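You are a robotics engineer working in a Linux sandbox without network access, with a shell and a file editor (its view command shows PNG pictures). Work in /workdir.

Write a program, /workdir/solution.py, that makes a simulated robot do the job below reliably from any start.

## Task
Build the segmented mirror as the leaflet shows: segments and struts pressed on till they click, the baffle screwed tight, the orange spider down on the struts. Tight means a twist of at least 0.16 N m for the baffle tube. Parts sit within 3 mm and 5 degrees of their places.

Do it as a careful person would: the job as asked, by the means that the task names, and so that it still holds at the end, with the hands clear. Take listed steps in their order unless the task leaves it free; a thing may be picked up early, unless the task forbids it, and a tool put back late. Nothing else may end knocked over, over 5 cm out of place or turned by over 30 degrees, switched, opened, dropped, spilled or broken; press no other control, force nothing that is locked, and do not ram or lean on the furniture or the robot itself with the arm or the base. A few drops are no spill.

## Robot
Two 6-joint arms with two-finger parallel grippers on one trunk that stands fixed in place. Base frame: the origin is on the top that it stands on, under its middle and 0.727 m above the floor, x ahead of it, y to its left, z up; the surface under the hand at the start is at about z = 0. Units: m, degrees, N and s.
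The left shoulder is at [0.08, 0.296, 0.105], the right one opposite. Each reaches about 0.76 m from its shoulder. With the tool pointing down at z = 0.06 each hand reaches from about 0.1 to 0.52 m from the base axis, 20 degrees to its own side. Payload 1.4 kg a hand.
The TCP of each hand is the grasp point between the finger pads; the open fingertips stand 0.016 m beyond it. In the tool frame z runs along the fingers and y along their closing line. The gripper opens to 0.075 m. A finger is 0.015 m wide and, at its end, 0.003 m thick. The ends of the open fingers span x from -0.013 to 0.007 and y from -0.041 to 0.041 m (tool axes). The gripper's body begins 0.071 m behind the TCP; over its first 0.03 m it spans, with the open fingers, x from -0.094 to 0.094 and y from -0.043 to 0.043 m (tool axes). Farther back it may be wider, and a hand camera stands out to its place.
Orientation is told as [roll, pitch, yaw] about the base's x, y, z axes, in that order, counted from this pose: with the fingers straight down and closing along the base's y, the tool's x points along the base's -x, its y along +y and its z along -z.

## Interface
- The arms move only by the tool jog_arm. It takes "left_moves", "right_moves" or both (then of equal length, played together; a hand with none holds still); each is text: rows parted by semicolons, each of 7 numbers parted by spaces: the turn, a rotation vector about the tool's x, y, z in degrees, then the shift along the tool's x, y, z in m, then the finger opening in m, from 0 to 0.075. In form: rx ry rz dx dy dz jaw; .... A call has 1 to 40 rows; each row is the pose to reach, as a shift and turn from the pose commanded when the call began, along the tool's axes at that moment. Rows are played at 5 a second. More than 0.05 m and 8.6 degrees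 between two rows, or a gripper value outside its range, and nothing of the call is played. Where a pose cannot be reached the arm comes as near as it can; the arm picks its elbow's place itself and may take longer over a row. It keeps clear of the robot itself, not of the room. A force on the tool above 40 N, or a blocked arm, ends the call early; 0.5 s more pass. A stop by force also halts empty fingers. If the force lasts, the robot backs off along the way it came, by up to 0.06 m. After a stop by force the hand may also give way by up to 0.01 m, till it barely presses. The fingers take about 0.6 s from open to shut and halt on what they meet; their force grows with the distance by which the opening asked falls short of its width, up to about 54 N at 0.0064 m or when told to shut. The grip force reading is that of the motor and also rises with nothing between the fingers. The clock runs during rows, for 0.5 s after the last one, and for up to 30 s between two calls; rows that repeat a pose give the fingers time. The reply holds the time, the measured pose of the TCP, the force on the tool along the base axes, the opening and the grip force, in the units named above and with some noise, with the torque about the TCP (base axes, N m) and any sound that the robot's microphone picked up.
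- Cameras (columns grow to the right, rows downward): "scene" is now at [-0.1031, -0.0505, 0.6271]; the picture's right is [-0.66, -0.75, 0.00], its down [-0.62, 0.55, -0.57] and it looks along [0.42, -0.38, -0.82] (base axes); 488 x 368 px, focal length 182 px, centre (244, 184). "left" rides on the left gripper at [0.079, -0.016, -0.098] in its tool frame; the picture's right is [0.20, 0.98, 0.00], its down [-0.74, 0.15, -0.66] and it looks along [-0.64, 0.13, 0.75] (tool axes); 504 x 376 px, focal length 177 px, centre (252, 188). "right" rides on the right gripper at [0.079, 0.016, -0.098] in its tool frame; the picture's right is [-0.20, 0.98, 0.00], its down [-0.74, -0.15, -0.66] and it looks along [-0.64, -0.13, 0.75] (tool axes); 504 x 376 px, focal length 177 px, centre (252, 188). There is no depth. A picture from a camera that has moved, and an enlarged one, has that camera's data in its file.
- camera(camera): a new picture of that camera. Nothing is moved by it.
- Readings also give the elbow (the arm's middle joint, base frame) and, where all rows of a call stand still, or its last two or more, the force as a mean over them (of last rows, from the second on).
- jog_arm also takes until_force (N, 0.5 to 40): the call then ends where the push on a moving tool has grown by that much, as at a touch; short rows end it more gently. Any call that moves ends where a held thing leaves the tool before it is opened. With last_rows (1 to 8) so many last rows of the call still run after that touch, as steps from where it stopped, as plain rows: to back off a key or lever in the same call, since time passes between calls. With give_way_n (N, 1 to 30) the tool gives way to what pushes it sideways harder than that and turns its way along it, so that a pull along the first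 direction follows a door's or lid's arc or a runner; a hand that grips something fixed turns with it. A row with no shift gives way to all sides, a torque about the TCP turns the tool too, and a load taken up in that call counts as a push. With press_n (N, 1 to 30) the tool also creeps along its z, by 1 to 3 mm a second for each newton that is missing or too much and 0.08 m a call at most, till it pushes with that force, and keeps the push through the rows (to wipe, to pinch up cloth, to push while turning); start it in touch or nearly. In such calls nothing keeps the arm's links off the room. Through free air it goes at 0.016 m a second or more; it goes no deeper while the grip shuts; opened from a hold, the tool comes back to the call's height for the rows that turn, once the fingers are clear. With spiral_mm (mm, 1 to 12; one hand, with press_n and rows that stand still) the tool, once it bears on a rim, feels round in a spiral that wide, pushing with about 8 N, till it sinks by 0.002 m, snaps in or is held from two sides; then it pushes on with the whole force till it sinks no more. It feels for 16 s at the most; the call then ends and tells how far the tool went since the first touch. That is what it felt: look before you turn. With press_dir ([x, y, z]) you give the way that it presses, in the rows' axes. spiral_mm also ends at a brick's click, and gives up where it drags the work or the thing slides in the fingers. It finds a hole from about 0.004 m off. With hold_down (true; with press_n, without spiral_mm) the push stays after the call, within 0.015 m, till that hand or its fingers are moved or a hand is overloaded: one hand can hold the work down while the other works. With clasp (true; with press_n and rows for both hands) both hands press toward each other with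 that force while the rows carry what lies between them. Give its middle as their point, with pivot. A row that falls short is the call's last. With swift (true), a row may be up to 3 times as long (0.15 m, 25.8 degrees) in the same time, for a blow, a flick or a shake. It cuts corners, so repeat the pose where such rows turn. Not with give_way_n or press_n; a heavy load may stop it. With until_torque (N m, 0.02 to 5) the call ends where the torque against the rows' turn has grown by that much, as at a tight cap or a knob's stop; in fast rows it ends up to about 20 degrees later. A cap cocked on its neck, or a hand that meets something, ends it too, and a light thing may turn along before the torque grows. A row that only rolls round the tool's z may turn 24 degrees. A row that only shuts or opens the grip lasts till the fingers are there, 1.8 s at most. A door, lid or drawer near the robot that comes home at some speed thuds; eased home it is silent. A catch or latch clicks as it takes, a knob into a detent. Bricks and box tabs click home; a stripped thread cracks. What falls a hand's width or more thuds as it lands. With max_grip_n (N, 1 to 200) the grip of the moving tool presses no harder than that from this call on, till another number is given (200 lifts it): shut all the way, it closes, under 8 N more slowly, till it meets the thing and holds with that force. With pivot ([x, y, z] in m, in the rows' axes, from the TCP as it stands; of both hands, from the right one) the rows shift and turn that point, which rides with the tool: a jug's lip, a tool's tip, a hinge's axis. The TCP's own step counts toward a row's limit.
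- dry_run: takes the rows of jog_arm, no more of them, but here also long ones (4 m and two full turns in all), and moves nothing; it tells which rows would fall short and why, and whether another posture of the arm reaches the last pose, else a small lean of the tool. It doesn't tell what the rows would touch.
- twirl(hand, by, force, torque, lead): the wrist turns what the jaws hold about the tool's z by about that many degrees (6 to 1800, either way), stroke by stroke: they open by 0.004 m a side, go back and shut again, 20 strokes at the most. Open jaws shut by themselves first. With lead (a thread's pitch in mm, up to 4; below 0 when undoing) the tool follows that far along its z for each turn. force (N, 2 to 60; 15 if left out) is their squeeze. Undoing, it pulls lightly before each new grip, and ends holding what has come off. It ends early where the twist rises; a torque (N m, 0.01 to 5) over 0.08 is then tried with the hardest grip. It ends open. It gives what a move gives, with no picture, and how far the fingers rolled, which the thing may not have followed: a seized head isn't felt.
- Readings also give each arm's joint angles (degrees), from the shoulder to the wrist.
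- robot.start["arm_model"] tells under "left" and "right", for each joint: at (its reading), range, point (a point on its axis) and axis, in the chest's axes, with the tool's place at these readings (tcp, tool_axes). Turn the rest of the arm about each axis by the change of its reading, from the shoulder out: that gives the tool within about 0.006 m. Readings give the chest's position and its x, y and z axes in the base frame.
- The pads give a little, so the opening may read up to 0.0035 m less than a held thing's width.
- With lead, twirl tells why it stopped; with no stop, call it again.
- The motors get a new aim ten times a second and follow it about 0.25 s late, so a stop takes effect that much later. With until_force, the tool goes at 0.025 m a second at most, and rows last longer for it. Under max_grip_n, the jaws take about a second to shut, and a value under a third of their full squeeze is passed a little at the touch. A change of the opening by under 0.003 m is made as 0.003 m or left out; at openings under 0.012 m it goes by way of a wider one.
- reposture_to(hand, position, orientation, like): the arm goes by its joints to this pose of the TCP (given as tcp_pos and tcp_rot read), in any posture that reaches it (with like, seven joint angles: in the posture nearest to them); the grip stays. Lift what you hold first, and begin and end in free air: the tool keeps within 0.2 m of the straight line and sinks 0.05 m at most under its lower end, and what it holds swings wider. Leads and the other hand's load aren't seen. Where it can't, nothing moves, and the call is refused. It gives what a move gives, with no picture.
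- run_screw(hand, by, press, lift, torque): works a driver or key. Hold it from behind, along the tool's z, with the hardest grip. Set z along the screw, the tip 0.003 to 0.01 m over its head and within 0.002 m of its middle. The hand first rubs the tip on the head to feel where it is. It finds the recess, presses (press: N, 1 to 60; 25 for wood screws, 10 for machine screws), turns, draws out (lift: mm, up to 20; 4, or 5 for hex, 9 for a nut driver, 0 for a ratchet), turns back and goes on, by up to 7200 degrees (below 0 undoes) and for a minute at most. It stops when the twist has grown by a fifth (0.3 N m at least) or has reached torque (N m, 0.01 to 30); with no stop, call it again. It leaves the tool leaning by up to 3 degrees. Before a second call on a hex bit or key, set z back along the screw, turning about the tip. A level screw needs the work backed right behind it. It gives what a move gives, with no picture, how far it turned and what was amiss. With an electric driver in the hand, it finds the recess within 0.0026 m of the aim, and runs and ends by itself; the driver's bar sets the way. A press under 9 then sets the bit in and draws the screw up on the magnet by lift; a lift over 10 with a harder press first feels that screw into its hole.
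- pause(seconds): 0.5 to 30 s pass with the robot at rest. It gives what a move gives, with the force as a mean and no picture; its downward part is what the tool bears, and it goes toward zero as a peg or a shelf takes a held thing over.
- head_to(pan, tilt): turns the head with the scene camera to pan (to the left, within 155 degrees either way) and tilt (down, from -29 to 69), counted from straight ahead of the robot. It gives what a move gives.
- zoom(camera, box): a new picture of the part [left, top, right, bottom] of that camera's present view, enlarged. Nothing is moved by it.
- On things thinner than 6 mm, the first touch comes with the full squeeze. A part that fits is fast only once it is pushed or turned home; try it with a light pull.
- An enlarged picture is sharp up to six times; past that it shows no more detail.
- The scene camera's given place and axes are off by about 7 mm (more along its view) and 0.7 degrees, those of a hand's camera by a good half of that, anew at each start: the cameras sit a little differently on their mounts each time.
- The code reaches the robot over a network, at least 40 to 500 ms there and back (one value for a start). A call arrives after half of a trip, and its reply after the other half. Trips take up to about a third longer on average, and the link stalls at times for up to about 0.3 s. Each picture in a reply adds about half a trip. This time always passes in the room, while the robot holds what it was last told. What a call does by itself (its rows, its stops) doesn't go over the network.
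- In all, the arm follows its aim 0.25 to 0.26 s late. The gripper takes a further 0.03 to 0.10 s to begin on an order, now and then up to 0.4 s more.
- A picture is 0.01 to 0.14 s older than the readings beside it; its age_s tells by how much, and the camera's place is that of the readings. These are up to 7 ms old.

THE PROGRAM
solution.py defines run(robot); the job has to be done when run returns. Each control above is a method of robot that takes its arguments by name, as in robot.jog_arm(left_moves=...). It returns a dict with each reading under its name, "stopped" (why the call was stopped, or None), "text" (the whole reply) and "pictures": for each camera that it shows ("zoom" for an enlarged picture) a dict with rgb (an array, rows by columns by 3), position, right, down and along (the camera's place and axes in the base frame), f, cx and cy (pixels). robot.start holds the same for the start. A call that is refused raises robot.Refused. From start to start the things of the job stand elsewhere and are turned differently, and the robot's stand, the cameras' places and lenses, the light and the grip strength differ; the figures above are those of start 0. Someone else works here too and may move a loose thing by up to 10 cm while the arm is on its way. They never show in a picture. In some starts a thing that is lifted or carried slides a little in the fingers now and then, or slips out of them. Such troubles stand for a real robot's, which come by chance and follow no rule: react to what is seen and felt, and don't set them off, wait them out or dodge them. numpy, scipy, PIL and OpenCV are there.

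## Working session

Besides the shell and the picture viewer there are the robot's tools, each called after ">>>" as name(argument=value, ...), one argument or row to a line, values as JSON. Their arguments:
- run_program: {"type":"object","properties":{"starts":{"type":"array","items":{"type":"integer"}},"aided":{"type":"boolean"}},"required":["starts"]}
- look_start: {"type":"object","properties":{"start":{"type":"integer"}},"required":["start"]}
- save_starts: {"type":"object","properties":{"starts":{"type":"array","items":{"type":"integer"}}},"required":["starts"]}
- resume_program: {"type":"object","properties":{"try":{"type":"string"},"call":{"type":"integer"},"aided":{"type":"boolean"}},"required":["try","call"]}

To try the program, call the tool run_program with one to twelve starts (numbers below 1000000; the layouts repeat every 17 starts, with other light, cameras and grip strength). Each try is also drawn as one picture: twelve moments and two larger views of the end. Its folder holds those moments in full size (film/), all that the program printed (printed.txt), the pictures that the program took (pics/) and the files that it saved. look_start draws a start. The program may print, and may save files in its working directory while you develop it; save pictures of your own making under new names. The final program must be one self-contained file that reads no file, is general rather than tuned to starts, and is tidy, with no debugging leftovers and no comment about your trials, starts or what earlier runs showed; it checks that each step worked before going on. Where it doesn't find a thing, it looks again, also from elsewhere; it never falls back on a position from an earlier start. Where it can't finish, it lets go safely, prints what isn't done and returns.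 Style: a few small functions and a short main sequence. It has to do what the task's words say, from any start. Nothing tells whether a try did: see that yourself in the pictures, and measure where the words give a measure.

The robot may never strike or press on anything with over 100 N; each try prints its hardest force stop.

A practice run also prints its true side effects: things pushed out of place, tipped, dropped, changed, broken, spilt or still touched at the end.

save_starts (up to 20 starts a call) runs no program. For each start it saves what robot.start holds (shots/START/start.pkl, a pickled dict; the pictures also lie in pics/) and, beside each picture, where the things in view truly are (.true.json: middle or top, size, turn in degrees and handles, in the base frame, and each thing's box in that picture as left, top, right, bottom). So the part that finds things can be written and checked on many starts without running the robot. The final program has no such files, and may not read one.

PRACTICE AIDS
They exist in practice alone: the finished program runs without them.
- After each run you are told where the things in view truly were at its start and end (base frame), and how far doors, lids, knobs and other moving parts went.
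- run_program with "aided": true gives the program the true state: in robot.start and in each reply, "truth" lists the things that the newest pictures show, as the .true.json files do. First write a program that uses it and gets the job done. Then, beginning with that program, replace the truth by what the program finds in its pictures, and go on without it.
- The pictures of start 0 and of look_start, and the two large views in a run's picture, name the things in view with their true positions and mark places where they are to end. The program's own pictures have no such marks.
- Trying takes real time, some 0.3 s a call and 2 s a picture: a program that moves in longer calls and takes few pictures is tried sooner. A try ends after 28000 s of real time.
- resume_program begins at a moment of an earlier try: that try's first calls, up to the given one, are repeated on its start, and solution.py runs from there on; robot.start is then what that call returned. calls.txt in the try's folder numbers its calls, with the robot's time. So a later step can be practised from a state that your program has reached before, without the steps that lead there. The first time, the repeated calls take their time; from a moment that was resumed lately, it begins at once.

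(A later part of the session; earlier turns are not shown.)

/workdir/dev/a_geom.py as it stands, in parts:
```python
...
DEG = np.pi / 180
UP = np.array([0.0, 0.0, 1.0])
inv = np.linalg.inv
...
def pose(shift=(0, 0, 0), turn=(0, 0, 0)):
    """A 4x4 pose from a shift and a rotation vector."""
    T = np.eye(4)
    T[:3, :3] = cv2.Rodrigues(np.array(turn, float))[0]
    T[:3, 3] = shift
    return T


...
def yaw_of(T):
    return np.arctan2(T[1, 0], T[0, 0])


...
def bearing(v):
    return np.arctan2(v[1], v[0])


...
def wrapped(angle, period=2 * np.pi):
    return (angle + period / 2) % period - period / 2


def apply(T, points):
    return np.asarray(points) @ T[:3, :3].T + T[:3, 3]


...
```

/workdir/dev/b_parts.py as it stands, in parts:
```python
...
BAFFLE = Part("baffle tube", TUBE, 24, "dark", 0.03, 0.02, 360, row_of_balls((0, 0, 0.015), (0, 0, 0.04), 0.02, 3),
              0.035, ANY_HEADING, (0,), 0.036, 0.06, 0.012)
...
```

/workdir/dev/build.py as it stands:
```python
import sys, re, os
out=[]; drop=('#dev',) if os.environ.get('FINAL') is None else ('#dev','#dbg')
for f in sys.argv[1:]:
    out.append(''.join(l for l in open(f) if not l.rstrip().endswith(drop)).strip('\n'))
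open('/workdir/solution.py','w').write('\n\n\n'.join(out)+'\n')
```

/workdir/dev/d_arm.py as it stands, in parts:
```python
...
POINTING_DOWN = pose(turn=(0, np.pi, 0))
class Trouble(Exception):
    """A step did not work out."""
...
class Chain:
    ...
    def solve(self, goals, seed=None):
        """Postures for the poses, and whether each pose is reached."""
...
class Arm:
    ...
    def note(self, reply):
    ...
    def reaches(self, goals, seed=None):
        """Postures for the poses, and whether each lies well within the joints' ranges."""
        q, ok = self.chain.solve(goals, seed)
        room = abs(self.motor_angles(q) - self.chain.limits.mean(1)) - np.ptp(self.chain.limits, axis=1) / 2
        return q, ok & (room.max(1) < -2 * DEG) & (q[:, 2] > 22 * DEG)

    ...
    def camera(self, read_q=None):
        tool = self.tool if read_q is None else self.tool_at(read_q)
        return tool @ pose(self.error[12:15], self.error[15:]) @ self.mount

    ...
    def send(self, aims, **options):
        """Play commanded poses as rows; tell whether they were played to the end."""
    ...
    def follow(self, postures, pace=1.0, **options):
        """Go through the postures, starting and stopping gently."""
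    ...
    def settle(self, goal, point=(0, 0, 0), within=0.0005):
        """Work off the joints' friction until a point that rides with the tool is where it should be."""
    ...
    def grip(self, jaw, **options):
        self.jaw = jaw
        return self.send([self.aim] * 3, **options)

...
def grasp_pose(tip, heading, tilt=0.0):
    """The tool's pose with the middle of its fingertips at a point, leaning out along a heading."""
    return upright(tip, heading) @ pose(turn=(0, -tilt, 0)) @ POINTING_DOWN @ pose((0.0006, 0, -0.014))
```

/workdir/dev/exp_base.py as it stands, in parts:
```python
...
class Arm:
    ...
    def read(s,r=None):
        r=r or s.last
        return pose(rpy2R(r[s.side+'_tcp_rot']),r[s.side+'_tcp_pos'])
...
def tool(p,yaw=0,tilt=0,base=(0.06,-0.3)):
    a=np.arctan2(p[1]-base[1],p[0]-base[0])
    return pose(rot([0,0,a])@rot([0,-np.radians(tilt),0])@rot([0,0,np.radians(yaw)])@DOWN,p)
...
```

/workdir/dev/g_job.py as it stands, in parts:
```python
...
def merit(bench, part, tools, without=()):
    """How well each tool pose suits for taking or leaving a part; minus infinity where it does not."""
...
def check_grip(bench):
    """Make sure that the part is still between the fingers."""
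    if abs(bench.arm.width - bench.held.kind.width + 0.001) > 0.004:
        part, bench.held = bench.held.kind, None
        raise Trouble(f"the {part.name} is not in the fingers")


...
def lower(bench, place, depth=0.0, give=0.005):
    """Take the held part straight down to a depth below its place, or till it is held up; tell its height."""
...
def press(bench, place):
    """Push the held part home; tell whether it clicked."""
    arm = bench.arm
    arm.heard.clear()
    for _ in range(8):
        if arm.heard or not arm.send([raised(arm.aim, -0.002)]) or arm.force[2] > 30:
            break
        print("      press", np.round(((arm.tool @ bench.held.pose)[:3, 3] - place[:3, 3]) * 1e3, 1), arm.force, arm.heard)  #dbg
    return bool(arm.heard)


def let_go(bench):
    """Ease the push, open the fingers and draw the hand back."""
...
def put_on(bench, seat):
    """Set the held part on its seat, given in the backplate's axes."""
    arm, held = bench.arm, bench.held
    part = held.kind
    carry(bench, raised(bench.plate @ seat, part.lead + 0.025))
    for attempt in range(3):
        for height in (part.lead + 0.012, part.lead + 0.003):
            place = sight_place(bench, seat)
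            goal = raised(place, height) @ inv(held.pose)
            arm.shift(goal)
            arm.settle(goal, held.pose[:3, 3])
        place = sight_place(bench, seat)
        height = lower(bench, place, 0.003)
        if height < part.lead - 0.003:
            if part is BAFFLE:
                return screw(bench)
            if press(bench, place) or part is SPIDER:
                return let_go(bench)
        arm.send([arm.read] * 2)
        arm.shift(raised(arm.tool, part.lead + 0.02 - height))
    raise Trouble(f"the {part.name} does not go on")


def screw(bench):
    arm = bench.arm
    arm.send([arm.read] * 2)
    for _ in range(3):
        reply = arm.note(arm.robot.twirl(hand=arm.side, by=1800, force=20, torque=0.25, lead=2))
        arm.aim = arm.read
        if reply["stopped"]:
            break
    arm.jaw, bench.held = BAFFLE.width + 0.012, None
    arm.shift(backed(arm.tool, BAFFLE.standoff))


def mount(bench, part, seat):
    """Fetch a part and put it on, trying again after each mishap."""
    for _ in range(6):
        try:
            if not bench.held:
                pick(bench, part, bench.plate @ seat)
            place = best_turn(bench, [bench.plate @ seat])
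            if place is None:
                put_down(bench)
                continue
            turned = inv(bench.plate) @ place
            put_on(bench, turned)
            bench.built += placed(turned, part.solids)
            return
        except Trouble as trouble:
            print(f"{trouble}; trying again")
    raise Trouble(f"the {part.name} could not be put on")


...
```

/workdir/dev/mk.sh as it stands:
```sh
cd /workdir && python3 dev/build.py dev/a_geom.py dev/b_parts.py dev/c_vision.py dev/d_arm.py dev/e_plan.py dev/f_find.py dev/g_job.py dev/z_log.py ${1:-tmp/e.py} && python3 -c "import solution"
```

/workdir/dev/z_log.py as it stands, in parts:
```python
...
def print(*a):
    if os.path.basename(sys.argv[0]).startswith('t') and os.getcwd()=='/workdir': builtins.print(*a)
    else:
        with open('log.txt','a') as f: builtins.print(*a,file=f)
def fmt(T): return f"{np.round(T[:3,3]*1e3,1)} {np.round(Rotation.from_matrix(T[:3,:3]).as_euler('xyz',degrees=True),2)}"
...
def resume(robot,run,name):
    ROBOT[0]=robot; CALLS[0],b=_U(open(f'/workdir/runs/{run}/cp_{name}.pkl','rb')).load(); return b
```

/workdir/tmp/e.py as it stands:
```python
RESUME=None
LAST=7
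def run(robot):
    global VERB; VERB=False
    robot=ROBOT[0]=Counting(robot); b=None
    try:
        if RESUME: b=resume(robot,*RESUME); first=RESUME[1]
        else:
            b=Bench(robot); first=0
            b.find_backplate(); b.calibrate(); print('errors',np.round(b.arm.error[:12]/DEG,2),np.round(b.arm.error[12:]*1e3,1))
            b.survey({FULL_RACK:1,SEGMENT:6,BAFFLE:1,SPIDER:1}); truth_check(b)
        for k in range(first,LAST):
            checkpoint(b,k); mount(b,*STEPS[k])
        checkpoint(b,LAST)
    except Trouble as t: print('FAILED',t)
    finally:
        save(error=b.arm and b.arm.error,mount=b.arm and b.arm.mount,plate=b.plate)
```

View /workdir/runs/013_start1/film.png

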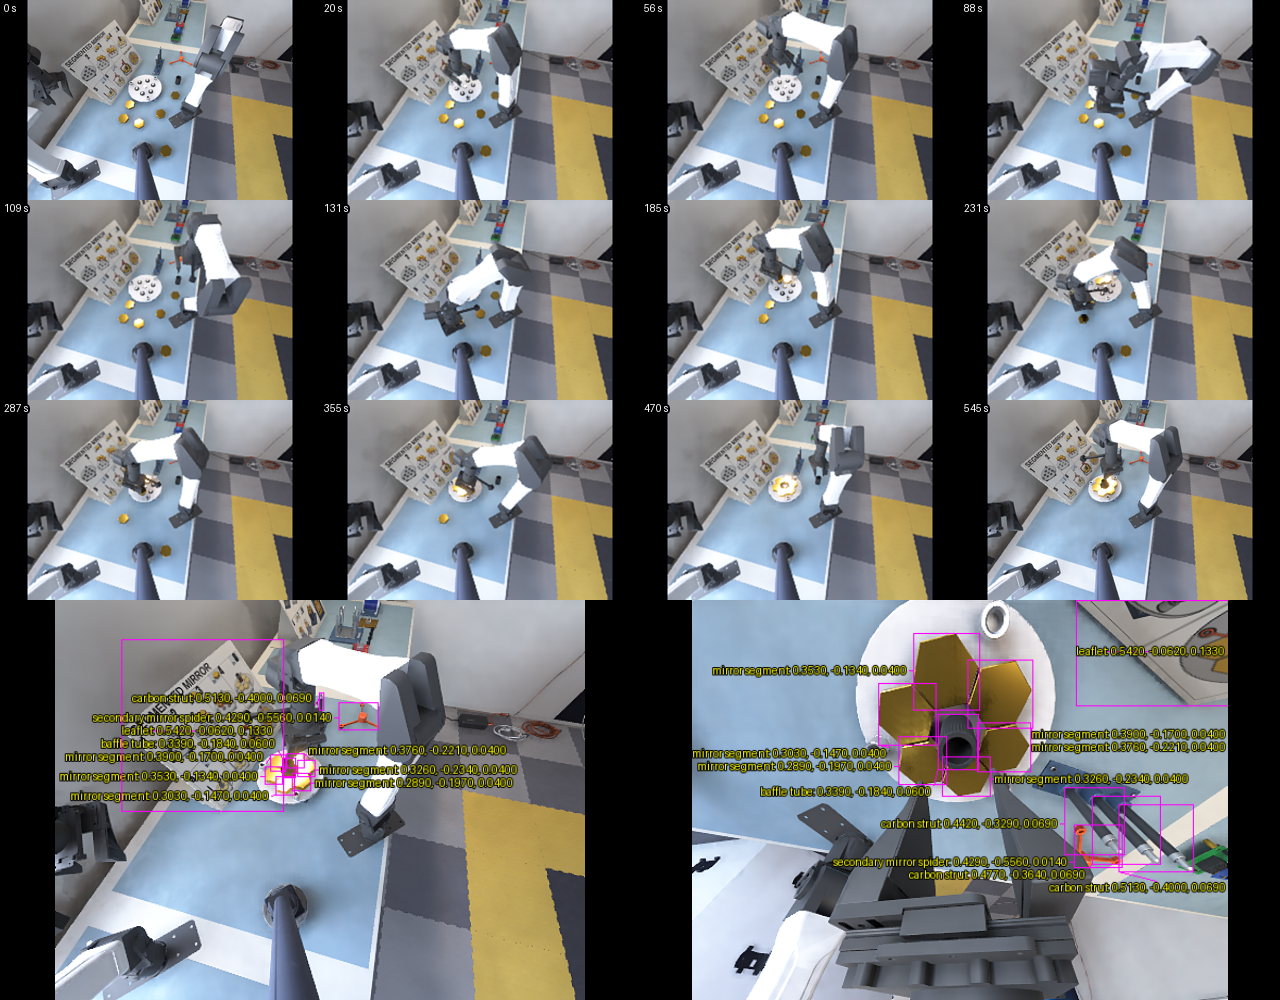

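```bash
cd /workdir; cat > tmp/f.py <<'E'
def run(robot):
    global VERB; VERB=False
    b=resume(robot,'013_start1',6); arm=b.arm; arm.note(robot.pause(seconds=0.5)); arm.aim=arm.read; arm.jaw=0
    def show(tag):
        r=arm.reply; t=[t for t in r.get('truth',[]) if t['name']=='baffle tube']
        print(tag,r['clock'],fmt(arm.tool@POINTING_DOWN),'j6',round(arm.q[5]/DEG),'lag6',round((arm.chain.solve(arm.aim,arm.read_q)[0][0]-arm.read_q)[5]/DEG,1),'F',arm.force,'M',r['right_ft_torque'],'w',arm.width,r['right_finger_force'],[(u['centre'],u['yaw']) for u in t])
    robot.camera(camera='right')
    arm.send([arm.read]*2); show('start')
    print(arm.reply['truth'])
    centre=apply(arm.tool,(0,0,0.014))*(1,1,0); T0=arm.tool.copy(); h0=bearing(centre-arm.chain.base)
    at=lambda h,dz=0: grasp_pose(np.r_[centre[:2],0.029+0.002+0.036+dz],h0+h*DEG,0)
    def turn(h1,h2,dz=0,**o):
        q=arm.reaches([at(h,dz) for h in np.linspace(h1,h2,7)])[0]; return arm.follow(q,**o)
    for stroke in range(6):
        arm.grip(0.048); show('open')
        h=wrapped(yaw_of(arm.tool@POINTING_DOWN)-h0)/DEG
        turn(h,60); arm.settle(at(60)); show('back')
        arm.grip(0,max_grip_n=25); show('shut')
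        for h in (60,30,0,-30):
            ok=turn(h,h-30,-0.001,pace=0.7,until_torque=0.3); show(f'turn {ok}')
            if not ok: break
        if not ok: break
E
sh dev/mk.sh tmp/f.py
```

```text
(no output)
```

>>> resume_program(
  try="013_start1",
  call=413,
  aided=true,
)

```text
start 1: the program ran to its end; ended at 655 s after 60 calls; force stops 0; side effects: sm baffle is still touched; picture: runs/014_start1/film.png
truly, at the start (base frame, m): secondary mirror spider middle [0.429, -0.556, 0.014], turned 114.0 degrees; mirror segment middle [0.282, -0.052, 0.008], turned -124.0 degrees; mirror segment middle [0.219, 0.014, 0.008], turned -151.0 degrees; mirror segment middle [0.2, -0.321, 0.008], turned 29.0 degrees; mirror segment middle [0.149, -0.048, 0.008], turned 2.0 degrees; mirror segment middle [-0.042, -0.1, 0.008], turned -137.0 degrees; mirror segment middle [0.139, -0.179, 0.008], turned -74.0 degrees; baffle tube middle [0.279, -0.395, 0.028], turned 179.0 degrees; carbon strut middle [0.442, -0.329, 0.069], turned -45.0 degrees; carbon strut middle [0.477, -0.364, 0.069], turned -45.0 degrees; carbon strut middle [0.513, -0.4, 0.069], turned -45.0 degrees; leaflet middle [0.542, -0.062, 0.133], turned -53.0 degrees
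truly, at the end (base frame, m): secondary mirror spider middle [0.429, -0.556, 0.014], turned 114.0 degrees; mirror segment middle [0.353, -0.134, 0.04], turned 135.0 degrees; mirror segment middle [0.326, -0.234, 0.04], turned 135.0 degrees; mirror segment middle [0.303, -0.147, 0.04], turned 135.0 degrees; mirror segment middle [0.376, -0.221, 0.04], turned -45.0 degrees; mirror segment middle [0.289, -0.197, 0.04], turned 135.0 degrees; mirror segment middle [0.39, -0.17, 0.04], turned -45.0 degrees; baffle tube middle [0.339, -0.184, 0.058], turned -143.0 degrees; carbon strut middle [0.442, -0.329, 0.069], turned -45.0 degrees; carbon strut middle [0.477, -0.364, 0.069], turned -45.0 degrees; carbon strut middle [0.513, -0.4, 0.069], turned -45.0 degrees; leaflet middle [0.542, -0.062, 0.133], turned -53.0 degrees
```

```bash
cd /workdir; cut -c1-230 runs/014_start1/log.txt; cat runs/014_start1/printed.txt | head
```

```text
start 513.4 [ 350.  -184.5   81.7] [ 0.71 -3.03 15.24] j6 5 lag6 0.0 F [-3.2 -1.5 -1.9] M [-0.01, -0.11, 0.04] w 0.0322 60.1 [([0.339, -0.184, 0.061], -149.0)]
[{'name': 'secondary mirror spider', 'centre': [0.429, -0.556, 0.014], 'size': [0.173, 0.153, 0.028], 'yaw': 114.0, 'tilt': 0, 'foot_top_z': [0.0, 0.028]}, {'name': 'mirror segment', 'centre': [0.353, -0.134, 0.04], 'size': [0.05,
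open 514.9 [ 350.  -184.5   81.8] [ 0.71 -3.03 15.24] j6 5 lag6 -0.0 F [-0.4  0.3 -0.4] M [-0.02, 0.0, 0.01] w 0.0481 0.1 [([0.339, -0.184, 0.061], -149.0)]
back 520.8 [ 350.4 -185.    81.2] [ 0.02  0.07 81.42] j6 -53 lag6 -0.7 F [-0.8 -0.2  1.7] M [-0.03, 0.0, -0.02] w 0.0481 0.0 [([0.339, -0.184, 0.061], -149.0)]
shut 523.1 [ 351.2 -185.1   80.6] [-0.19  0.09 81.91] j6 -54 lag6 -0.2 F [3.4 1.6 4.9] M [-0.06, 0.22, -0.06] w 0.0329 21.4 [([0.339, -0.184, 0.061], -149.0)]
turn True 526.0 [ 350.5 -185.9   80.4] [-0.45  0.42 52.21] j6 -27 lag6 0.4 F [-3.9 -1.4 -1. ] M [0.02, -0.11, 0.07] w 0.0329 21.8 [([0.339, -0.184, 0.061], -177.0)]
turn True 528.9 [ 349.9 -185.    79.9] [-0.44  0.16 22.14] j6 0 lag6 0.3 F [-3.8 -1.3 -2. ] M [-0.03, -0.09, 0.1] w 0.0327 21.3 [([0.339, -0.184, 0.06], 153.0)]
turn True 531.8 [ 349.6 -184.3   79.6] [-0.4   0.29 -8.02] j6 26 lag6 0.1 F [2.6 0.5 0.9] M [0.06, -0.07, 0.08] w 0.0327 20.6 [([0.339, -0.184, 0.06], 124.0)]
turn True 535.2 [ 350.  -183.7   79.4] [ -0.18  -0.24 -37.93] j6 53 lag6 0.2 F [4.  1.3 2.7] M [-0.05, 0.08, 0.07] w 0.0324 23.4 [([0.339, -0.184, 0.06], 94.0)]
open 536.7 [ 350.2 -184.1   80.3] [ -0.17  -0.04 -38.12] j6 53 lag6 0.1 F [-3.1 -1.3 -1.7] M [-0.03, -0.03, 0.04] w 0.0476 0.1 [([0.339, -0.184, 0.06], 94.0)]
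back 547.6 [ 350.7 -184.6   81.1] [ 0.11  0.08 81.91] j6 -54 lag6 -0.5 F [1.5 0.6 0.8] M [-0.03, 0.02, -0.01] w 0.0476 0.1 [([0.339, -0.184, 0.06], 94.0)]
shut 549.9 [ 351.4 -184.8   81.3] [-0.09  0.09 81.91] j6 -54 lag6 -0.5 F [4.1 0.7 1.9] M [-0.02, 0.08, -0.02] w 0.0324 22.2 [([0.339, -0.184, 0.06], 95.0)]
turn True 552.8 [ 351.1 -185.4   80.7] [-0.36  0.02 52.22] j6 -27 lag6 0.5 F [-4.   0.5  0.5] M [-0.16, -0.16, 0.05] w 0.0324 21.5 [([0.339, -0.184, 0.06], 66.0)]
turn True 555.7 [ 350.9 -185.1   80.5] [-0.24 -0.24 21.74] j6 0 lag6 0.1 F [-5.1  0.3  0. ] M [-0.28, -0.17, 0.13] w 0.0324 22.3 [([0.339, -0.184, 0.06], 35.0)]
turn True 558.6 [ 350.8 -184.6   80.1] [-0.21 -0.21 -8.03] j6 26 lag6 0.2 F [4.6 1.7 1.9] M [-0.07, 0.07, 0.03] w 0.0324 21.9 [([0.339, -0.184, 0.06], 6.0)]
turn True 561.5 [ 350.9 -184.4   79.6] [ -0.29  -0.26 -37.53] j6 53 lag6 0.7 F [1.6 0.6 2.1] M [0.06, -0.22, 0.02] w 0.0324 21.6 [([0.339, -0.184, 0.06], -24.0)]
open 563.0 [ 350.2 -184.5   79.1] [ -0.38  -0.24 -38.03] j6 53 lag6 0.2 F [ 3.7  0.8 -0.3] M [0.02, -0.02, 0.05] w 0.0485 0.0 [([0.339, -0.184, 0.06], -24.0)]
back 570.7 [ 350.6 -185.1   80.7] [ 0.11  0.09 81.91] j6 -54 lag6 -0.3 F [ 0.8 -0.3 -1.3] M [-0.01, -0.04, 0.0] w 0.0485 0.0 [([0.339, -0.184, 0.06], -24.0)]
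shut 573.0 [ 351.6 -183.6   81.6] [-0.19 -0.01 82.12] j6 -54 lag6 -0.3 F [-0.3 -1.6  0.2] M [0.0, 0.09, -0.01] w 0.0324 22.3 [([0.339, -0.184, 0.06], -24.0)]
turn True 576.3 [ 351.6 -184.9   81. ] [-0.36  0.02 52.42] j6 -27 lag6 0.6 F [2.7 2.8 4.2] M [-0.09, -0.03, 0.07] w 0.0324 22.0 [([0.339, -0.184, 0.06], -53.0)]
turn True 579.2 [ 351.1 -184.9   80.9] [-0.35 -0.24 22.14] j6 0 lag6 0.4 F [0.9 2.5 4.9] M [-0.2, 0.0, 0.08] w 0.0324 21.9 [([0.339, -0.184, 0.059], -83.0)]
turn True 582.1 [ 351.  -184.6   80.5] [-0.22 -0.32 -7.73] j6 26 lag6 0.5 F [0.  1.  3.3] M [-0.05, -0.24, 0.06] w 0.0324 22.3 [([0.339, -0.184, 0.059], -113.0)]
turn True 585.0 [ 351.  -184.5   80.3] [ -0.18  -0.24 -37.93] j6 53 lag6 0.3 F [3.4 1.7 2. ] M [-0.09, -0.18, 0.09] w 0.0324 21.9 [([0.339, -0.184, 0.059], -143.0)]
open 586.5 [ 351.2 -184.3   80. ] [ -0.28  -0.14 -37.92] j6 53 lag6 0.3 F [-3.9 -0.8 -1. ] M [-0.03, -0.04, 0.09] w 0.0483 0.0 [([0.339, -0.184, 0.059], -143.0)]
back 592.9 [ 350.2 -184.7   80.9] [ 0.02  0.06 81.42] j6 -53 lag6 -0.8 F [ 1.5  0.6 -1.8] M [-0.02, -0.03, -0.01] w 0.0483 0.0 [([0.339, -0.184, 0.059], -143.0)]
shut 595.0 [ 351.6 -184.3   82.5] [-0.39 -0.11 81.92] j6 -54 lag6 -0.4 F [-0.6 -0.6  0.4] M [0.01, 0.05, 0.02] w 0.0324 22.1 [([0.339, -0.184, 0.059], -143.0)]
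turn True 598.3 [ 351.  -185.2   82. ] [-0.56  0.12 52.42] j6 -27 lag6 0.5 F [-2.6 -1.3  3.3] M [0.18, 0.04, 0.04] w 0.0324 22.5 [([0.339, -0.184, 0.059], -172.0)]
turn True 601.2 [ 350.8 -184.9   81.8] [-0.54 -0.23 22.14] j6 0 lag6 0.3 F [-2.5 -1.7  1.4] M [-0.03, -0.03, 0.03] w 0.0324 21.8 [([0.339, -0.184, 0.059], 157.0)]
turn True 604.1 [ 350.6 -185.    81.1] [-0.11 -0.12 -8.13] j6 26 lag6 0.2 F [1.6 3.5 6.3] M [-0.3, -0.1, 0.09] w 0.0324 22.2 [([0.339, -0.184, 0.059], 127.0)]
turn True 607.0 [ 350.5 -184.3   80.8] [  0.02  -0.14 -38.12] j6 53 lag6 0.2 F [3.6 2.1 4.3] M [-0.3, -0.03, 0.1] w 0.0324 22.5 [([0.339, -0.184, 0.059], 97.0)]
open 608.5 [ 349.3 -184.1   79.9] [ -0.07  -0.03 -38.32] j6 54 lag6 -0.0 F [3.4 1.2 0.2] M [0.02, 0.04, 0.03] w 0.0485 0.1 [([0.339, -0.184, 0.059], 97.0)]
back 618.4 [ 350.3 -184.6   81. ] [-0.19 -0.12 81.82] j6 -54 lag6 -0.6 F [-0.2 -0.3 -1.7] M [0.0, 0.0, -0.01] w 0.0485 0.1 [([0.339, -0.184, 0.059], 97.0)]
shut 620.4 [ 351.6 -184.9   81.5] [-0.3  -0.3  82.03] j6 -54 lag6 -0.2 F [3.8 2.6 2.6] M [-0.03, 0.23, -0.07] w 0.0324 22.3 [([0.339, -0.184, 0.059], 97.0)]
turn True 624.1 [ 351.  -185.1   81.1] [-0.45  0.01 52.02] j6 -27 lag6 0.2 F [3.9 2.5 4.9] M [-0.02, -0.03, 0.02] w 0.0324 22.2 [([0.339, -0.184, 0.059], 67.0)]
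turn True 627.0 [ 351.1 -185.4   80.6] [-0.25 -0.24 21.94] j6 0 lag6 0.3 F [-3.6  0.7  2. ] M [-0.24, -0.09, 0.06] w 0.0324 22.3 [([0.339, -0.184, 0.058], 37.0)]
turn True 629.9 [ 350.9 -184.2   80.5] [-0.41 -0.21 -7.83] j6 26 lag6 0.3 F [4.6 0.6 3.9] M [0.09, 0.0, 0.06] w 0.0324 22.5 [([0.339, -0.184, 0.058], 7.0)]
turn True 632.8 [ 350.8 -184.3   80.3] [ -0.07  -0.14 -38.22] j6 53 lag6 0.1 F [0.6 1.5 0. ] M [-0.23, -0.01, 0.11] w 0.0324 22.0 [([0.339, -0.184, 0.058], -23.0)]
open 634.3 [ 350.1 -184.1   79.8] [ -0.07  -0.23 -38.43] j6 54 lag6 -0.2 F [ 3.4  0.1 -0.3] M [-0.02, 0.01, 0.01] w 0.0485 0.1 [([0.339, -0.184, 0.058], -23.0)]
back 640.9 [ 350.5 -185.    81. ] [ 0.12  0.07 81.42] j6 -53 lag6 -0.8 F [3.7 1.5 1.4] M [0.01, 0.0, -0.01] w 0.0485 0.0 [([0.339, -0.184, 0.058], -23.0)]
shut 643.0 [ 350.9 -184.4   81.6] [-0.29 -0.01 82.02] j6 -54 lag6 -0.4 F [3.  0.6 2.3] M [0.09, 0.11, -0.01] w 0.0324 22.4 [([0.339, -0.184, 0.058], -23.0)]
turn True 646.3 [ 350.8 -185.5   81. ] [-0.46  0.32 52.41] j6 -27 lag6 0.5 F [-1.2 -1.   1.7] M [0.02, 0.17, 0.08] w 0.0324 22.4 [([0.339, -0.184, 0.058], -52.0)]
turn True 649.2 [ 350.5 -185.3   80.4] [-0.44  0.26 21.94] j6 0 lag6 0.2 F [-4.  -1.   0.3] M [-0.11, -0.19, 0.05] w 0.0324 21.9 [([0.339, -0.184, 0.058], -83.0)]
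turn True 652.1 [ 350.3 -184.7   80.4] [-0.41 -0.21 -7.93] j6 26 lag6 0.2 F [-2.6 -1.2  1.2] M [-0.12, -0.05, 0.05] w 0.0324 22.1 [([0.339, -0.184, 0.058], -112.0)]
turn True 655.0 [ 350.4 -183.9   79.6] [ -0.37  -0.23 -38.03] j6 54 lag6 0.1 F [-2.8 -0.6  1.6] M [-0.04, -0.12, 0.04] w 0.0324 22.3 [([0.339, -0.184, 0.058], -143.0)]
```

```bash
cd /workdir; tail -2 runs/014_start1/calls.txt; python3 - <<'E'
s=open('tmp/f.py').read()
s=s.replace("    print(arm.reply['truth'])\n","")
s=s.replace("""        if not ok: break
""","""        if not ok:
            print(arm.reply['text'].split('\\n')[-3:])
            for k in range(14):
                arm.send([arm.aim@pose(turn=(0,0,1*DEG))]*2); show('more')
            break
""",).replace("""            if not ok:
            print(arm.reply['text'].split('\\n')[-3:])
            for k in range(14):
                arm.send([arm.aim@pose(turn=(0,0,1*DEG))]*2); show('more')
            break
""","            if not ok: break\n")
open('tmp/f.py','w').write(s); print(s[-600:])
E
sh dev/mk.sh tmp/f.py
```

```text
472 652.1 s jog_arm
473 655.0 s jog_arm
2,7)])[0]; return arm.follow(q,**o)
    for stroke in range(6):
        arm.grip(0.048); show('open')
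        h=wrapped(yaw_of(arm.tool@POINTING_DOWN)-h0)/DEG
        turn(h,60); arm.settle(at(60)); show('back')
        arm.grip(0,max_grip_n=25); show('shut')
        for h in (60,30,0,-30):
            ok=turn(h,h-30,-0.001,pace=0.7,until_torque=0.3); show(f'turn {ok}')
            if not ok: break
        if not ok:
            print(arm.reply['text'].split('\n')[-3:])
            for k in range(14):
                arm.send([arm.aim@pose(turn=(0,0,1*DEG))]*2); show('more')
            break
```

>>> resume_program(
  try="014_start1",
  call=473,
  aided=true,
)

```text
start 1: the program ran to its end; ended at 765 s after 57 calls; force stops 0; side effects: sm baffle is still touched; picture: runs/015_start1/film.png
truly, at the start (base frame, m): secondary mirror spider middle [0.429, -0.556, 0.014], turned 114.0 degrees; mirror segment middle [0.282, -0.052, 0.008], turned -124.0 degrees; mirror segment middle [0.219, 0.014, 0.008], turned -151.0 degrees; mirror segment middle [0.2, -0.321, 0.008], turned 29.0 degrees; mirror segment middle [0.149, -0.048, 0.008], turned 2.0 degrees; mirror segment middle [-0.042, -0.1, 0.008], turned -137.0 degrees; mirror segment middle [0.139, -0.179, 0.008], turned -74.0 degrees; baffle tube middle [0.279, -0.395, 0.028], turned 179.0 degrees; carbon strut middle [0.442, -0.329, 0.069], turned -45.0 degrees; carbon strut middle [0.477, -0.364, 0.069], turned -45.0 degrees; carbon strut middle [0.513, -0.4, 0.069], turned -45.0 degrees; leaflet middle [0.542, -0.062, 0.133], turned -53.0 degrees
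truly, at the end (base frame, m): mirror segment middle [0.353, -0.134, 0.04], turned 135.0 degrees; mirror segment middle [0.326, -0.234, 0.04], turned 135.0 degrees; mirror segment middle [0.303, -0.147, 0.04], turned 135.0 degrees; mirror segment middle [0.376, -0.221, 0.04], turned -45.0 degrees; mirror segment middle [0.289, -0.197, 0.04], turned 135.0 degrees; mirror segment middle [0.39, -0.17, 0.04], turned -45.0 degrees; baffle tube middle [0.339, -0.184, 0.056], turned -150.0 degrees; carbon strut middle [0.442, -0.329, 0.069], turned -45.0 degrees; carbon strut middle [0.477, -0.364, 0.069], turned -45.0 degrees; carbon strut middle [0.513, -0.4, 0.069], turned -45.0 degrees; leaflet middle [0.542, -0.062, 0.133], turned -53.0 degrees
```

```bash
cd /workdir; cut -c1-260 runs/015_start1/log.txt | tail -34; cat runs/015_start1/printed.txt | head
```

```text
open 686.9 [ 350.2 -184.2   78.9] [  0.02  -0.34 -38.03] j6 53 lag6 0.2 F [2.1 2.1 0.7] M [-0.07, -0.04, 0.05] w 0.0485 0.0 [([0.339, -0.184, 0.057], 97.0)]
back 693.5 [ 350.2 -183.9   80.9] [ 0.01 -0.02 81.92] j6 -54 lag6 -0.9 F [ 1.5  0.5 -0.4] M [0.03, 0.02, -0.03] w 0.0485 0.1 [([0.339, -0.184, 0.057], 97.0)]
shut 695.5 [ 351.6 -184.1   81.5] [-0.19 -0.31 82.03] j6 -54 lag6 -0.6 F [5.1 1.1 2.7] M [-0.04, 0.28, -0.03] w 0.0324 22.2 [([0.339, -0.184, 0.057], 97.0)]
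turn True 698.5 [ 351.6 -184.6   80.8] [-0.46 -0.58 52.33] j6 -27 lag6 0.6 F [-3.7 -0.8  0.8] M [-0.06, 0.05, 0.09] w 0.0324 21.9 [([0.339, -0.184, 0.057], 68.0)]
turn True 701.4 [ 351.3 -184.8   80.4] [-0.24 -0.54 21.84] j6 0 lag6 0.1 F [-2.   0.9  2.3] M [-0.27, -0.11, 0.09] w 0.0324 22.4 [([0.339, -0.184, 0.057], 37.0)]
turn True 704.2 [ 351.1 -184.4   80.2] [-0.21 -0.61 -8.04] j6 26 lag6 0.1 F [5.1 1.1 4.7] M [-0.03, 0.03, 0.07] w 0.0324 22.5 [([0.339, -0.184, 0.057], 7.0)]
turn True 707.1 [ 351.1 -184.6   79.8] [  0.01  -0.45 -37.74] j6 53 lag6 0.5 F [1.4 0.3 1.7] M [0.04, -0.19, 0.1] w 0.0324 21.3 [([0.339, -0.184, 0.057], -22.0)]
open 708.6 [ 349.7 -184.4   79.2] [  0.13  -0.24 -38.23] j6 54 lag6 0.1 F [2.2 1.  0.3] M [-0.06, -0.04, 0.03] w 0.0485 0.1 [([0.339, -0.184, 0.057], -22.0)]
back 717.4 [ 350.6 -184.    81.2] [-0.09 -0.22 81.93] j6 -54 lag6 -0.7 F [-1.3 -1.8 -1.4] M [0.01, 0.0, -0.01] w 0.0485 0.1 [([0.339, -0.184, 0.057], -22.0)]
shut 719.5 [ 351.8 -184.    81.1] [ 0.01 -0.11 82.02] j6 -54 lag6 -0.5 F [-1.9 -0.6  0.5] M [-0.04, -0.02, -0.01] w 0.0324 21.5 [([0.339, -0.184, 0.057], -22.0)]
turn True 722.4 [ 351.4 -184.5   80.3] [-0.46 -0.28 52.33] j6 -27 lag6 0.5 F [0.2 0.9 4.2] M [0.05, 0.21, 0.06] w 0.0324 21.6 [([0.339, -0.184, 0.057], -52.0)]
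turn True 725.3 [ 350.9 -184.6   80.2] [-0.34 -0.53 22.04] j6 0 lag6 0.2 F [4.8 2.9 4.9] M [-0.18, 0.09, 0.07] w 0.0324 22.0 [([0.339, -0.184, 0.056], -82.0)]
turn True 728.2 [ 351.  -184.6   79.9] [-0.3  -0.41 -8.14] j6 26 lag6 0.1 F [-4.2 -0.6 -0.7] M [-0.02, -0.21, 0.06] w 0.0324 21.6 [([0.339, -0.184, 0.056], -113.0)]
turn True 732.3 [ 350.9 -184.5   79.4] [  0.18  -0.59 -36.54] j6 52 lag6 1.6 F [2.9 0.8 2.3] M [-0.04, -0.11, 0.29] w 0.0324 22.0 [([0.339, -0.184, 0.056], -140.0)]
open 733.8 [ 350.6 -182.9   79.4] [  0.23  -0.13 -38.13] j6 54 lag6 0.0 F [ 1.1 -0.3  0.1] M [-0.02, -0.04, 0.06] w 0.0485 0.0 [([0.339, -0.184, 0.056], -140.0)]
back 744.8 [ 350.3 -184.7   81.1] [ 0.01 -0.12 81.82] j6 -54 lag6 -0.9 F [3.3 2.3 1.1] M [0.02, 0.05, -0.06] w 0.0485 0.0 [([0.339, -0.184, 0.056], -140.0)]
shut 746.8 [ 351.5 -184.6   81.5] [-0.3  -0.3  82.23] j6 -54 lag6 -0.5 F [4.  2.  2.9] M [-0.01, 0.19, -0.01] w 0.0324 21.2 [([0.339, -0.184, 0.056], -140.0)]
   . 749.1 tool [ 351.8 -184.7   81.4] [-0.24 -0.24 72.42] F [-0.3  0.6  0.7] w 0.0327 21.7 ['stopped in row 5 (right hand): the torque grew by the amount asked; the commanded pose is now the measured one']
turn False 749.1 [ 351.8 -184.7   81.4] [-0.24 -0.24 72.42] j6 -45 lag6 0.0 F [-0.3  0.6  0.7] M [-0.03, 0.03, -0.04] w 0.0327 21.7 [([0.339, -0.184, 0.056], -150.0)]
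['chest axes: [[1.0, 0.0, 0.0], [0.0, 1.0, 0.0], [0.0, 0.0, 1.0]]', 'head pan, tilt: [-30.2, 59.4]', 'stopped in row 5 (right hand): the torque grew by the amount asked; the commanded pose is now the measured one']
more 750.2 [ 351.9 -184.8   81.4] [-0.23 -0.24 72.22] j6 -45 lag6 0.8 F [-3.5 -0.2  0. ] M [-0.02, -0.04, 0.15] w 0.0327 21.8 [([0.339, -0.184, 0.056], -150.0)]
more 751.3 [ 352.  -184.9   81.3] [-0.13 -0.25 72.02] j6 -45 lag6 1.5 F [-5.2 -1.4 -0.5] M [-0.18, -0.17, 0.29] w 0.0327 21.7 [([0.339, -0.184, 0.056], -150.0)]
more 752.4 [ 351.9 -184.8   81.4] [-0.03 -0.25 71.92] j6 -45 lag6 2.4 F [-5.6 -1.2 -0.3] M [-0.1, -0.11, 0.41] w 0.0327 21.5 [([0.339, -0.184, 0.056], -150.0)]
more 753.5 [ 351.9 -184.7   81.4] [ 0.1  -0.28 71.12] j6 -44 lag6 2.6 F [2.5 0.5 0.9] M [0.06, 0.15, 0.38] w 0.0327 22.1 [([0.339, -0.184, 0.056], -150.0)]
more 754.6 [ 352.1 -185.1   81.4] [ 0.01 -0.3  70.43] j6 -44 lag6 2.9 F [-4.1 -0.5  1.1] M [0.01, 0.0, 0.49] w 0.0329 22.5 [([0.339, -0.184, 0.056], -150.0)]
more 755.7 [ 352.  -184.9   81.4] [-0.15 -0.43 69.33] j6 -42 lag6 2.7 F [-1.9 -0.8  0. ] M [0.08, 0.14, 0.41] w 0.0329 22.5 [([0.339, -0.184, 0.056], -150.0)]
more 756.8 [ 352.1 -184.7   81.3] [ 0.1  -0.18 67.82] j6 -41 lag6 2.3 F [-4.1 -1.7 -0.1] M [0.11, 0.0, 0.41] w 0.0329 23.3 [([0.339, -0.184, 0.056], -150.0)]
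more 757.9 [ 352.1 -184.5   81.3] [-0.07 -0.31 66.92] j6 -40 lag6 2.3 F [ 2.2 -0.5  1.2] M [0.08, 0.16, 0.4] w 0.0329 23.5 [([0.339, -0.184, 0.056], -150.0)]
more 759.0 [ 352.1 -184.8   81.1] [-0.15 -0.43 66.03] j6 -40 lag6 2.4 F [3.  2.9 5.2] M [-0.04, 0.02, 0.42] w 0.0329 23.6 [([0.339, -0.184, 0.056], -150.0)]
more 760.1 [ 351.9 -184.9   81.2] [-0.02 -0.46 65.03] j6 -39 lag6 2.5 F [-5.1 -1.   0. ] M [-0.02, -0.06, 0.4] w 0.0329 23.3 [([0.339, -0.184, 0.056], -150.0)]
more 761.2 [ 351.9 -184.9   80.9] [-0.07 -0.19 63.82] j6 -37 lag6 2.2 F [0.2 0.3 1.8] M [0.02, -0.01, 0.4] w 0.0331 23.8 [([0.339, -0.184, 0.056], -150.0)]
more 762.3 [ 351.7 -185.    80.9] [-0.05 -0.22 63.02] j6 -37 lag6 2.4 F [-2.6 -0.4  1.4] M [-0.01, -0.01, 0.41] w 0.0331 24.5 [([0.339, -0.184, 0.056], -150.0)]
more 763.4 [ 351.7 -184.8   80.9] [-0.1  -0.25 61.72] j6 -36 lag6 2.1 F [-4.2 -1.6  0.7] M [0.05, -0.01, 0.35] w 0.0331 24.9 [([0.339, -0.184, 0.056], -150.0)]
more 764.5 [ 351.7 -185.3   81. ] [ 0.04 -0.19 60.32] j6 -34 lag6 1.8 F [-3.4 -1.9  0.1] M [0.05, 0.06, 0.35] w 0.0331 24.6 [([0.339, -0.184, 0.056], -150.0)]
```

```bash
cd /workdir; tail -1 runs/015_start1/calls.txt; python3 - <<'E'
s=open('tmp/f.py').read()
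i=s.index("    centre=apply")
s=s[:i]+"""    arm.grip(0.048); arm.send([arm.read]*2); arm.grip(0,max_grip_n=200); show('hard')
    for k in range(16):
        arm.send([arm.aim@pose(turn=(0,0,1.5*DEG))]*2); show('more')
"""
open('tmp/f.py','w').write(s)
E
sh dev/mk.sh tmp/f.py
```

```text
530 764.5 s jog_arm
```

>>> resume_program(
  try="015_start1",
  call=530,
  aided=true,
)

```text
start 1: the program ran to its end; ended at 789 s after 22 calls; force stops 0; side effects: sm baffle is still touched; picture: runs/016_start1/film.png
truly, at the start (base frame, m): secondary mirror spider middle [0.429, -0.556, 0.014], turned 114.0 degrees; mirror segment middle [0.282, -0.052, 0.008], turned -124.0 degrees; mirror segment middle [0.219, 0.014, 0.008], turned -151.0 degrees; mirror segment middle [0.2, -0.321, 0.008], turned 29.0 degrees; mirror segment middle [0.149, -0.048, 0.008], turned 2.0 degrees; mirror segment middle [-0.042, -0.1, 0.008], turned -137.0 degrees; mirror segment middle [0.139, -0.179, 0.008], turned -74.0 degrees; baffle tube middle [0.279, -0.395, 0.028], turned 179.0 degrees; carbon strut middle [0.442, -0.329, 0.069], turned -45.0 degrees; carbon strut middle [0.477, -0.364, 0.069], turned -45.0 degrees; carbon strut middle [0.513, -0.4, 0.069], turned -45.0 degrees; leaflet middle [0.542, -0.062, 0.133], turned -53.0 degrees
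truly, at the end (base frame, m): mirror segment middle [0.353, -0.134, 0.04], turned 135.0 degrees; mirror segment middle [0.326, -0.234, 0.04], turned 135.0 degrees; mirror segment middle [0.303, -0.147, 0.04], turned 135.0 degrees; mirror segment middle [0.376, -0.221, 0.04], turned -45.0 degrees; mirror segment middle [0.289, -0.197, 0.04], turned 135.0 degrees; mirror segment middle [0.39, -0.17, 0.04], turned -45.0 degrees; baffle tube middle [0.339, -0.184, 0.056], turned -150.0 degrees; carbon strut middle [0.442, -0.329, 0.069], turned -45.0 degrees; carbon strut middle [0.477, -0.364, 0.069], turned -45.0 degrees; carbon strut middle [0.513, -0.4, 0.069], turned -45.0 degrees; leaflet middle [0.542, -0.062, 0.133], turned -53.0 degrees
```

```bash
cd /workdir; cut -c1-200 runs/016_start1/log.txt | tail -34 | cut -d' ' -f1,2,12-; cat runs/016_start1/printed.txt | head
```

```text
start 767.0 60.32] j6 -34 lag6 0.0 F [-3.  -2.3  0. ] M [0.09, -0.05, 0.36] w 0.0331 25.0 [([0.339, -0.184, 0.056], -150.0)]
hard 771.1 57.02] j6 -31 lag6 -1.6 F [-4.  -1.6  0.3] M [-0.04, -0.08, 0.05] w 0.0329 60.0 [([0.339, -0.184, 0.056], -150.0)]
more 772.2 j6 -31 lag6 -0.3 F [-1.6 -0.9 -0.1] M [0.01, -0.03, 0.23] w 0.0329 59.8 [([0.339, -0.184, 0.056], -150.0)]
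more 773.3 56.62] j6 -31 lag6 0.7 F [-6.6 -2.3 -0.8] M [-0.04, -0.15, 0.48] w 0.0329 60.3 [([0.339, -0.184, 0.056], -150.0)]
more 774.4 56.31] j6 -31 lag6 1.8 F [-6.4 -0.8  0.1] M [-0.11, -0.26, 0.64] w 0.0329 60.1 [([0.339, -0.184, 0.056], -150.0)]
more 775.5 55.62] j6 -30 lag6 2.6 F [-1.9 -0.4  0.5] M [0.08, 0.2, 0.73] w 0.0327 60.3 [([0.339, -0.184, 0.056], -150.0)]
more 776.6 j6 -28 lag6 2.2 F [-2.5 -0.8  0.1] M [0.02, 0.02, 0.67] w 0.0327 59.9 [([0.339, -0.184, 0.056], -150.0)]
more 777.7 j6 -27 lag6 2.0 F [0.2 1.4 0.3] M [-0.06, 0.0, 0.64] w 0.0324 59.7 [([0.339, -0.184, 0.056], -150.0)]
more 778.8 j6 -24 lag6 0.8 F [1.9 0.9 2.1] M [-0.04, 0.14, 0.44] w 0.0322 60.6 [([0.339, -0.184, 0.056], -150.0)]
more 779.9 48.43] j6 -24 lag6 1.6 F [3.1 2.2 2.8] M [0.01, 0.19, 0.52] w 0.0322 60.0 [([0.339, -0.184, 0.056], -150.0)]
more 781.0 j6 -23 lag6 1.9 F [-2.7 -0.5  0.7] M [0.02, 0.02, 0.64] w 0.0322 59.7 [([0.339, -0.184, 0.056], -150.0)]
more 782.0 46.33] j6 -22 lag6 2.5 F [-1.5  1.   0.3] M [-0.07, 0.03, 0.77] w 0.032 59.9 [([0.339, -0.184, 0.056], -150.0)]
more 783.1  45.43] j6 -21 lag6 3.0 F [-1.4  1.2 -0.3] M [-0.06, -0.03, 0.85] w 0.032 60.6 [([0.339, -0.184, 0.056], -150.0)]
more 784.2 0.02 -0.72 44.44] j6 -20 lag6 3.5 F [0.9 1.7 0.9] M [-0.09, 0.04, 0.96] w 0.032 59.7 [([0.339, -0.184, 0.056], -150.0)]
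more 785.3 43.64] j6 -20 lag6 4.0 F [0.7 3.  0.8] M [-0.13, -0.07, 1.01] w 0.032 59.7 [([0.339, -0.184, 0.056], -150.0)]
more 786.4 42.63] j6 -19 lag6 4.6 F [-0.7  3.3  1.4] M [-0.29, -0.28, 1.25] w 0.0322 60.2 [([0.339, -0.184, 0.056], -150.0)]
more 787.5 41.93] j6 -18 lag6 5.4 F [-1.5  4.5  0. ] M [-0.3, -0.34, 1.31] w 0.0322 59.8 [([0.339, -0.184, 0.056], -150.0)]
more 788.6 40.24] j6 -17 lag6 5.2 F [4.9 2.9 3.5] M [0.01, -0.11, 1.31] w 0.0322 60.0 [([0.339, -0.184, 0.056], -150.0)]
```

```bash
cd /workdir; python3 - <<'E'
p='dev/g_job.py'; s=open(p).read()
a=s.index("def screw(bench):"); b=s.index("def mount(")
s=s[:a]+'''def screw(bench, place):
    """Turn the baffle down its thread, stroke by stroke, until it is tight."""
    arm, tip = bench.arm, place[:3, 3] + BAFFLE.grip_height * UP
    headings = yaw_of(arm.tool @ POINTING_DOWN) + np.radians(np.arange(180, -181, -10))
    tools = np.array([grasp_pose(tip, heading) for heading in headings])
    stretches = ndimage.label(merit(bench, BAFFLE, tools) > -0.3)[0]
    tools = tools[stretches == stretches[18]]
    postures, now, turned = arm.reaches(tools)[0], len(tools), 0
    while turned < 6 * 360:
        arm.send([arm.read])
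        arm.grip(BAFFLE.width + 0.013)
        now = np.abs(postures - arm.q).max(1).argmin()
        arm.follow(postures[now::-1])
        arm.grip(0, max_grip_n=30)
        check_grip(bench)
        whole = arm.follow(postures, until_torque=0.4)
        turned += (arm.q - postures[0])[5] / DEG
        print("      stroke", round(turned), whole, arm.reply[arm.side + "_ft_torque"], arm.force, fmt(inv(place) @ arm.tool))  #dbg
        if not whole:
            arm.send([arm.aim @ pose(turn=(0, 0, 3 * DEG))] * 3)
            print("      proof", arm.reply[arm.side + "_ft_torque"])  #dbg
            if arm.reply[arm.side + "_ft_torque"][2] > 0.33:
                arm.grip(0, max_grip_n=200)
                return let_go(bench)
    raise Trouble("the baffle does not get tight")


'''+s[b:]
s=s.replace("return screw(bench)","return screw(bench, place)")
s=s.replace("    arm.heard.clear()\n    for _ in range(8):","    for _ in range(8):")
s=s.replace("        height = lower(bench, place, 0.003)\n","        arm.heard.clear()\n        height = lower(bench, place, 0.003)\n")
open(p,'w').write(s)
E
sed -i "s/^LAST=.*/LAST=11/; s/^RESUME=.*/RESUME=('013_start1',6)/" tmp/e.py; sh dev/mk.sh
```

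```text
(no output)
```

>>> resume_program(
  try="013_start1",
  call=371,
  aided=true,
)

```text
start 1: the program ran to its end; ended at 1402 s after 880 calls; force stops 0; side effects: sm strut1 is still touched; picture: runs/017_start1/film.png
truly, at the start (base frame, m): secondary mirror spider middle [0.429, -0.556, 0.014], turned 114.0 degrees; mirror segment middle [0.282, -0.052, 0.008], turned -124.0 degrees; mirror segment middle [0.219, 0.014, 0.008], turned -151.0 degrees; mirror segment middle [0.2, -0.321, 0.008], turned 29.0 degrees; mirror segment middle [0.149, -0.048, 0.008], turned 2.0 degrees; mirror segment middle [-0.042, -0.1, 0.008], turned -137.0 degrees; mirror segment middle [0.139, -0.179, 0.008], turned -74.0 degrees; baffle tube middle [0.279, -0.395, 0.028], turned 179.0 degrees; carbon strut middle [0.442, -0.329, 0.069], turned -45.0 degrees; carbon strut middle [0.477, -0.364, 0.069], turned -45.0 degrees; carbon strut middle [0.513, -0.4, 0.069], turned -45.0 degrees; leaflet middle [0.542, -0.062, 0.133], turned -53.0 degrees
truly, at the end (base frame, m): secondary mirror spider middle [0.429, -0.556, 0.014], turned 114.0 degrees; mirror segment middle [0.353, -0.134, 0.04], turned 135.0 degrees; mirror segment middle [0.326, -0.234, 0.04], turned 135.0 degrees; mirror segment middle [0.303, -0.147, 0.04], turned 135.0 degrees; mirror segment middle [0.376, -0.221, 0.04], turned -45.0 degrees; mirror segment middle [0.289, -0.197, 0.04], turned 135.0 degrees; mirror segment middle [0.39, -0.17, 0.04], turned -45.0 degrees; baffle tube middle [0.339, -0.184, 0.056], turned -150.0 degrees; carbon strut middle [0.403, -0.12, 0.094], turned -15.0 degrees; carbon strut middle [0.249, -0.168, 0.114], turned -3.0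 degrees; carbon strut middle [0.513, -0.4, 0.069], turned -45.0 degrees; leaflet middle [0.542, -0.062, 0.133], turned -53.0 degrees
```

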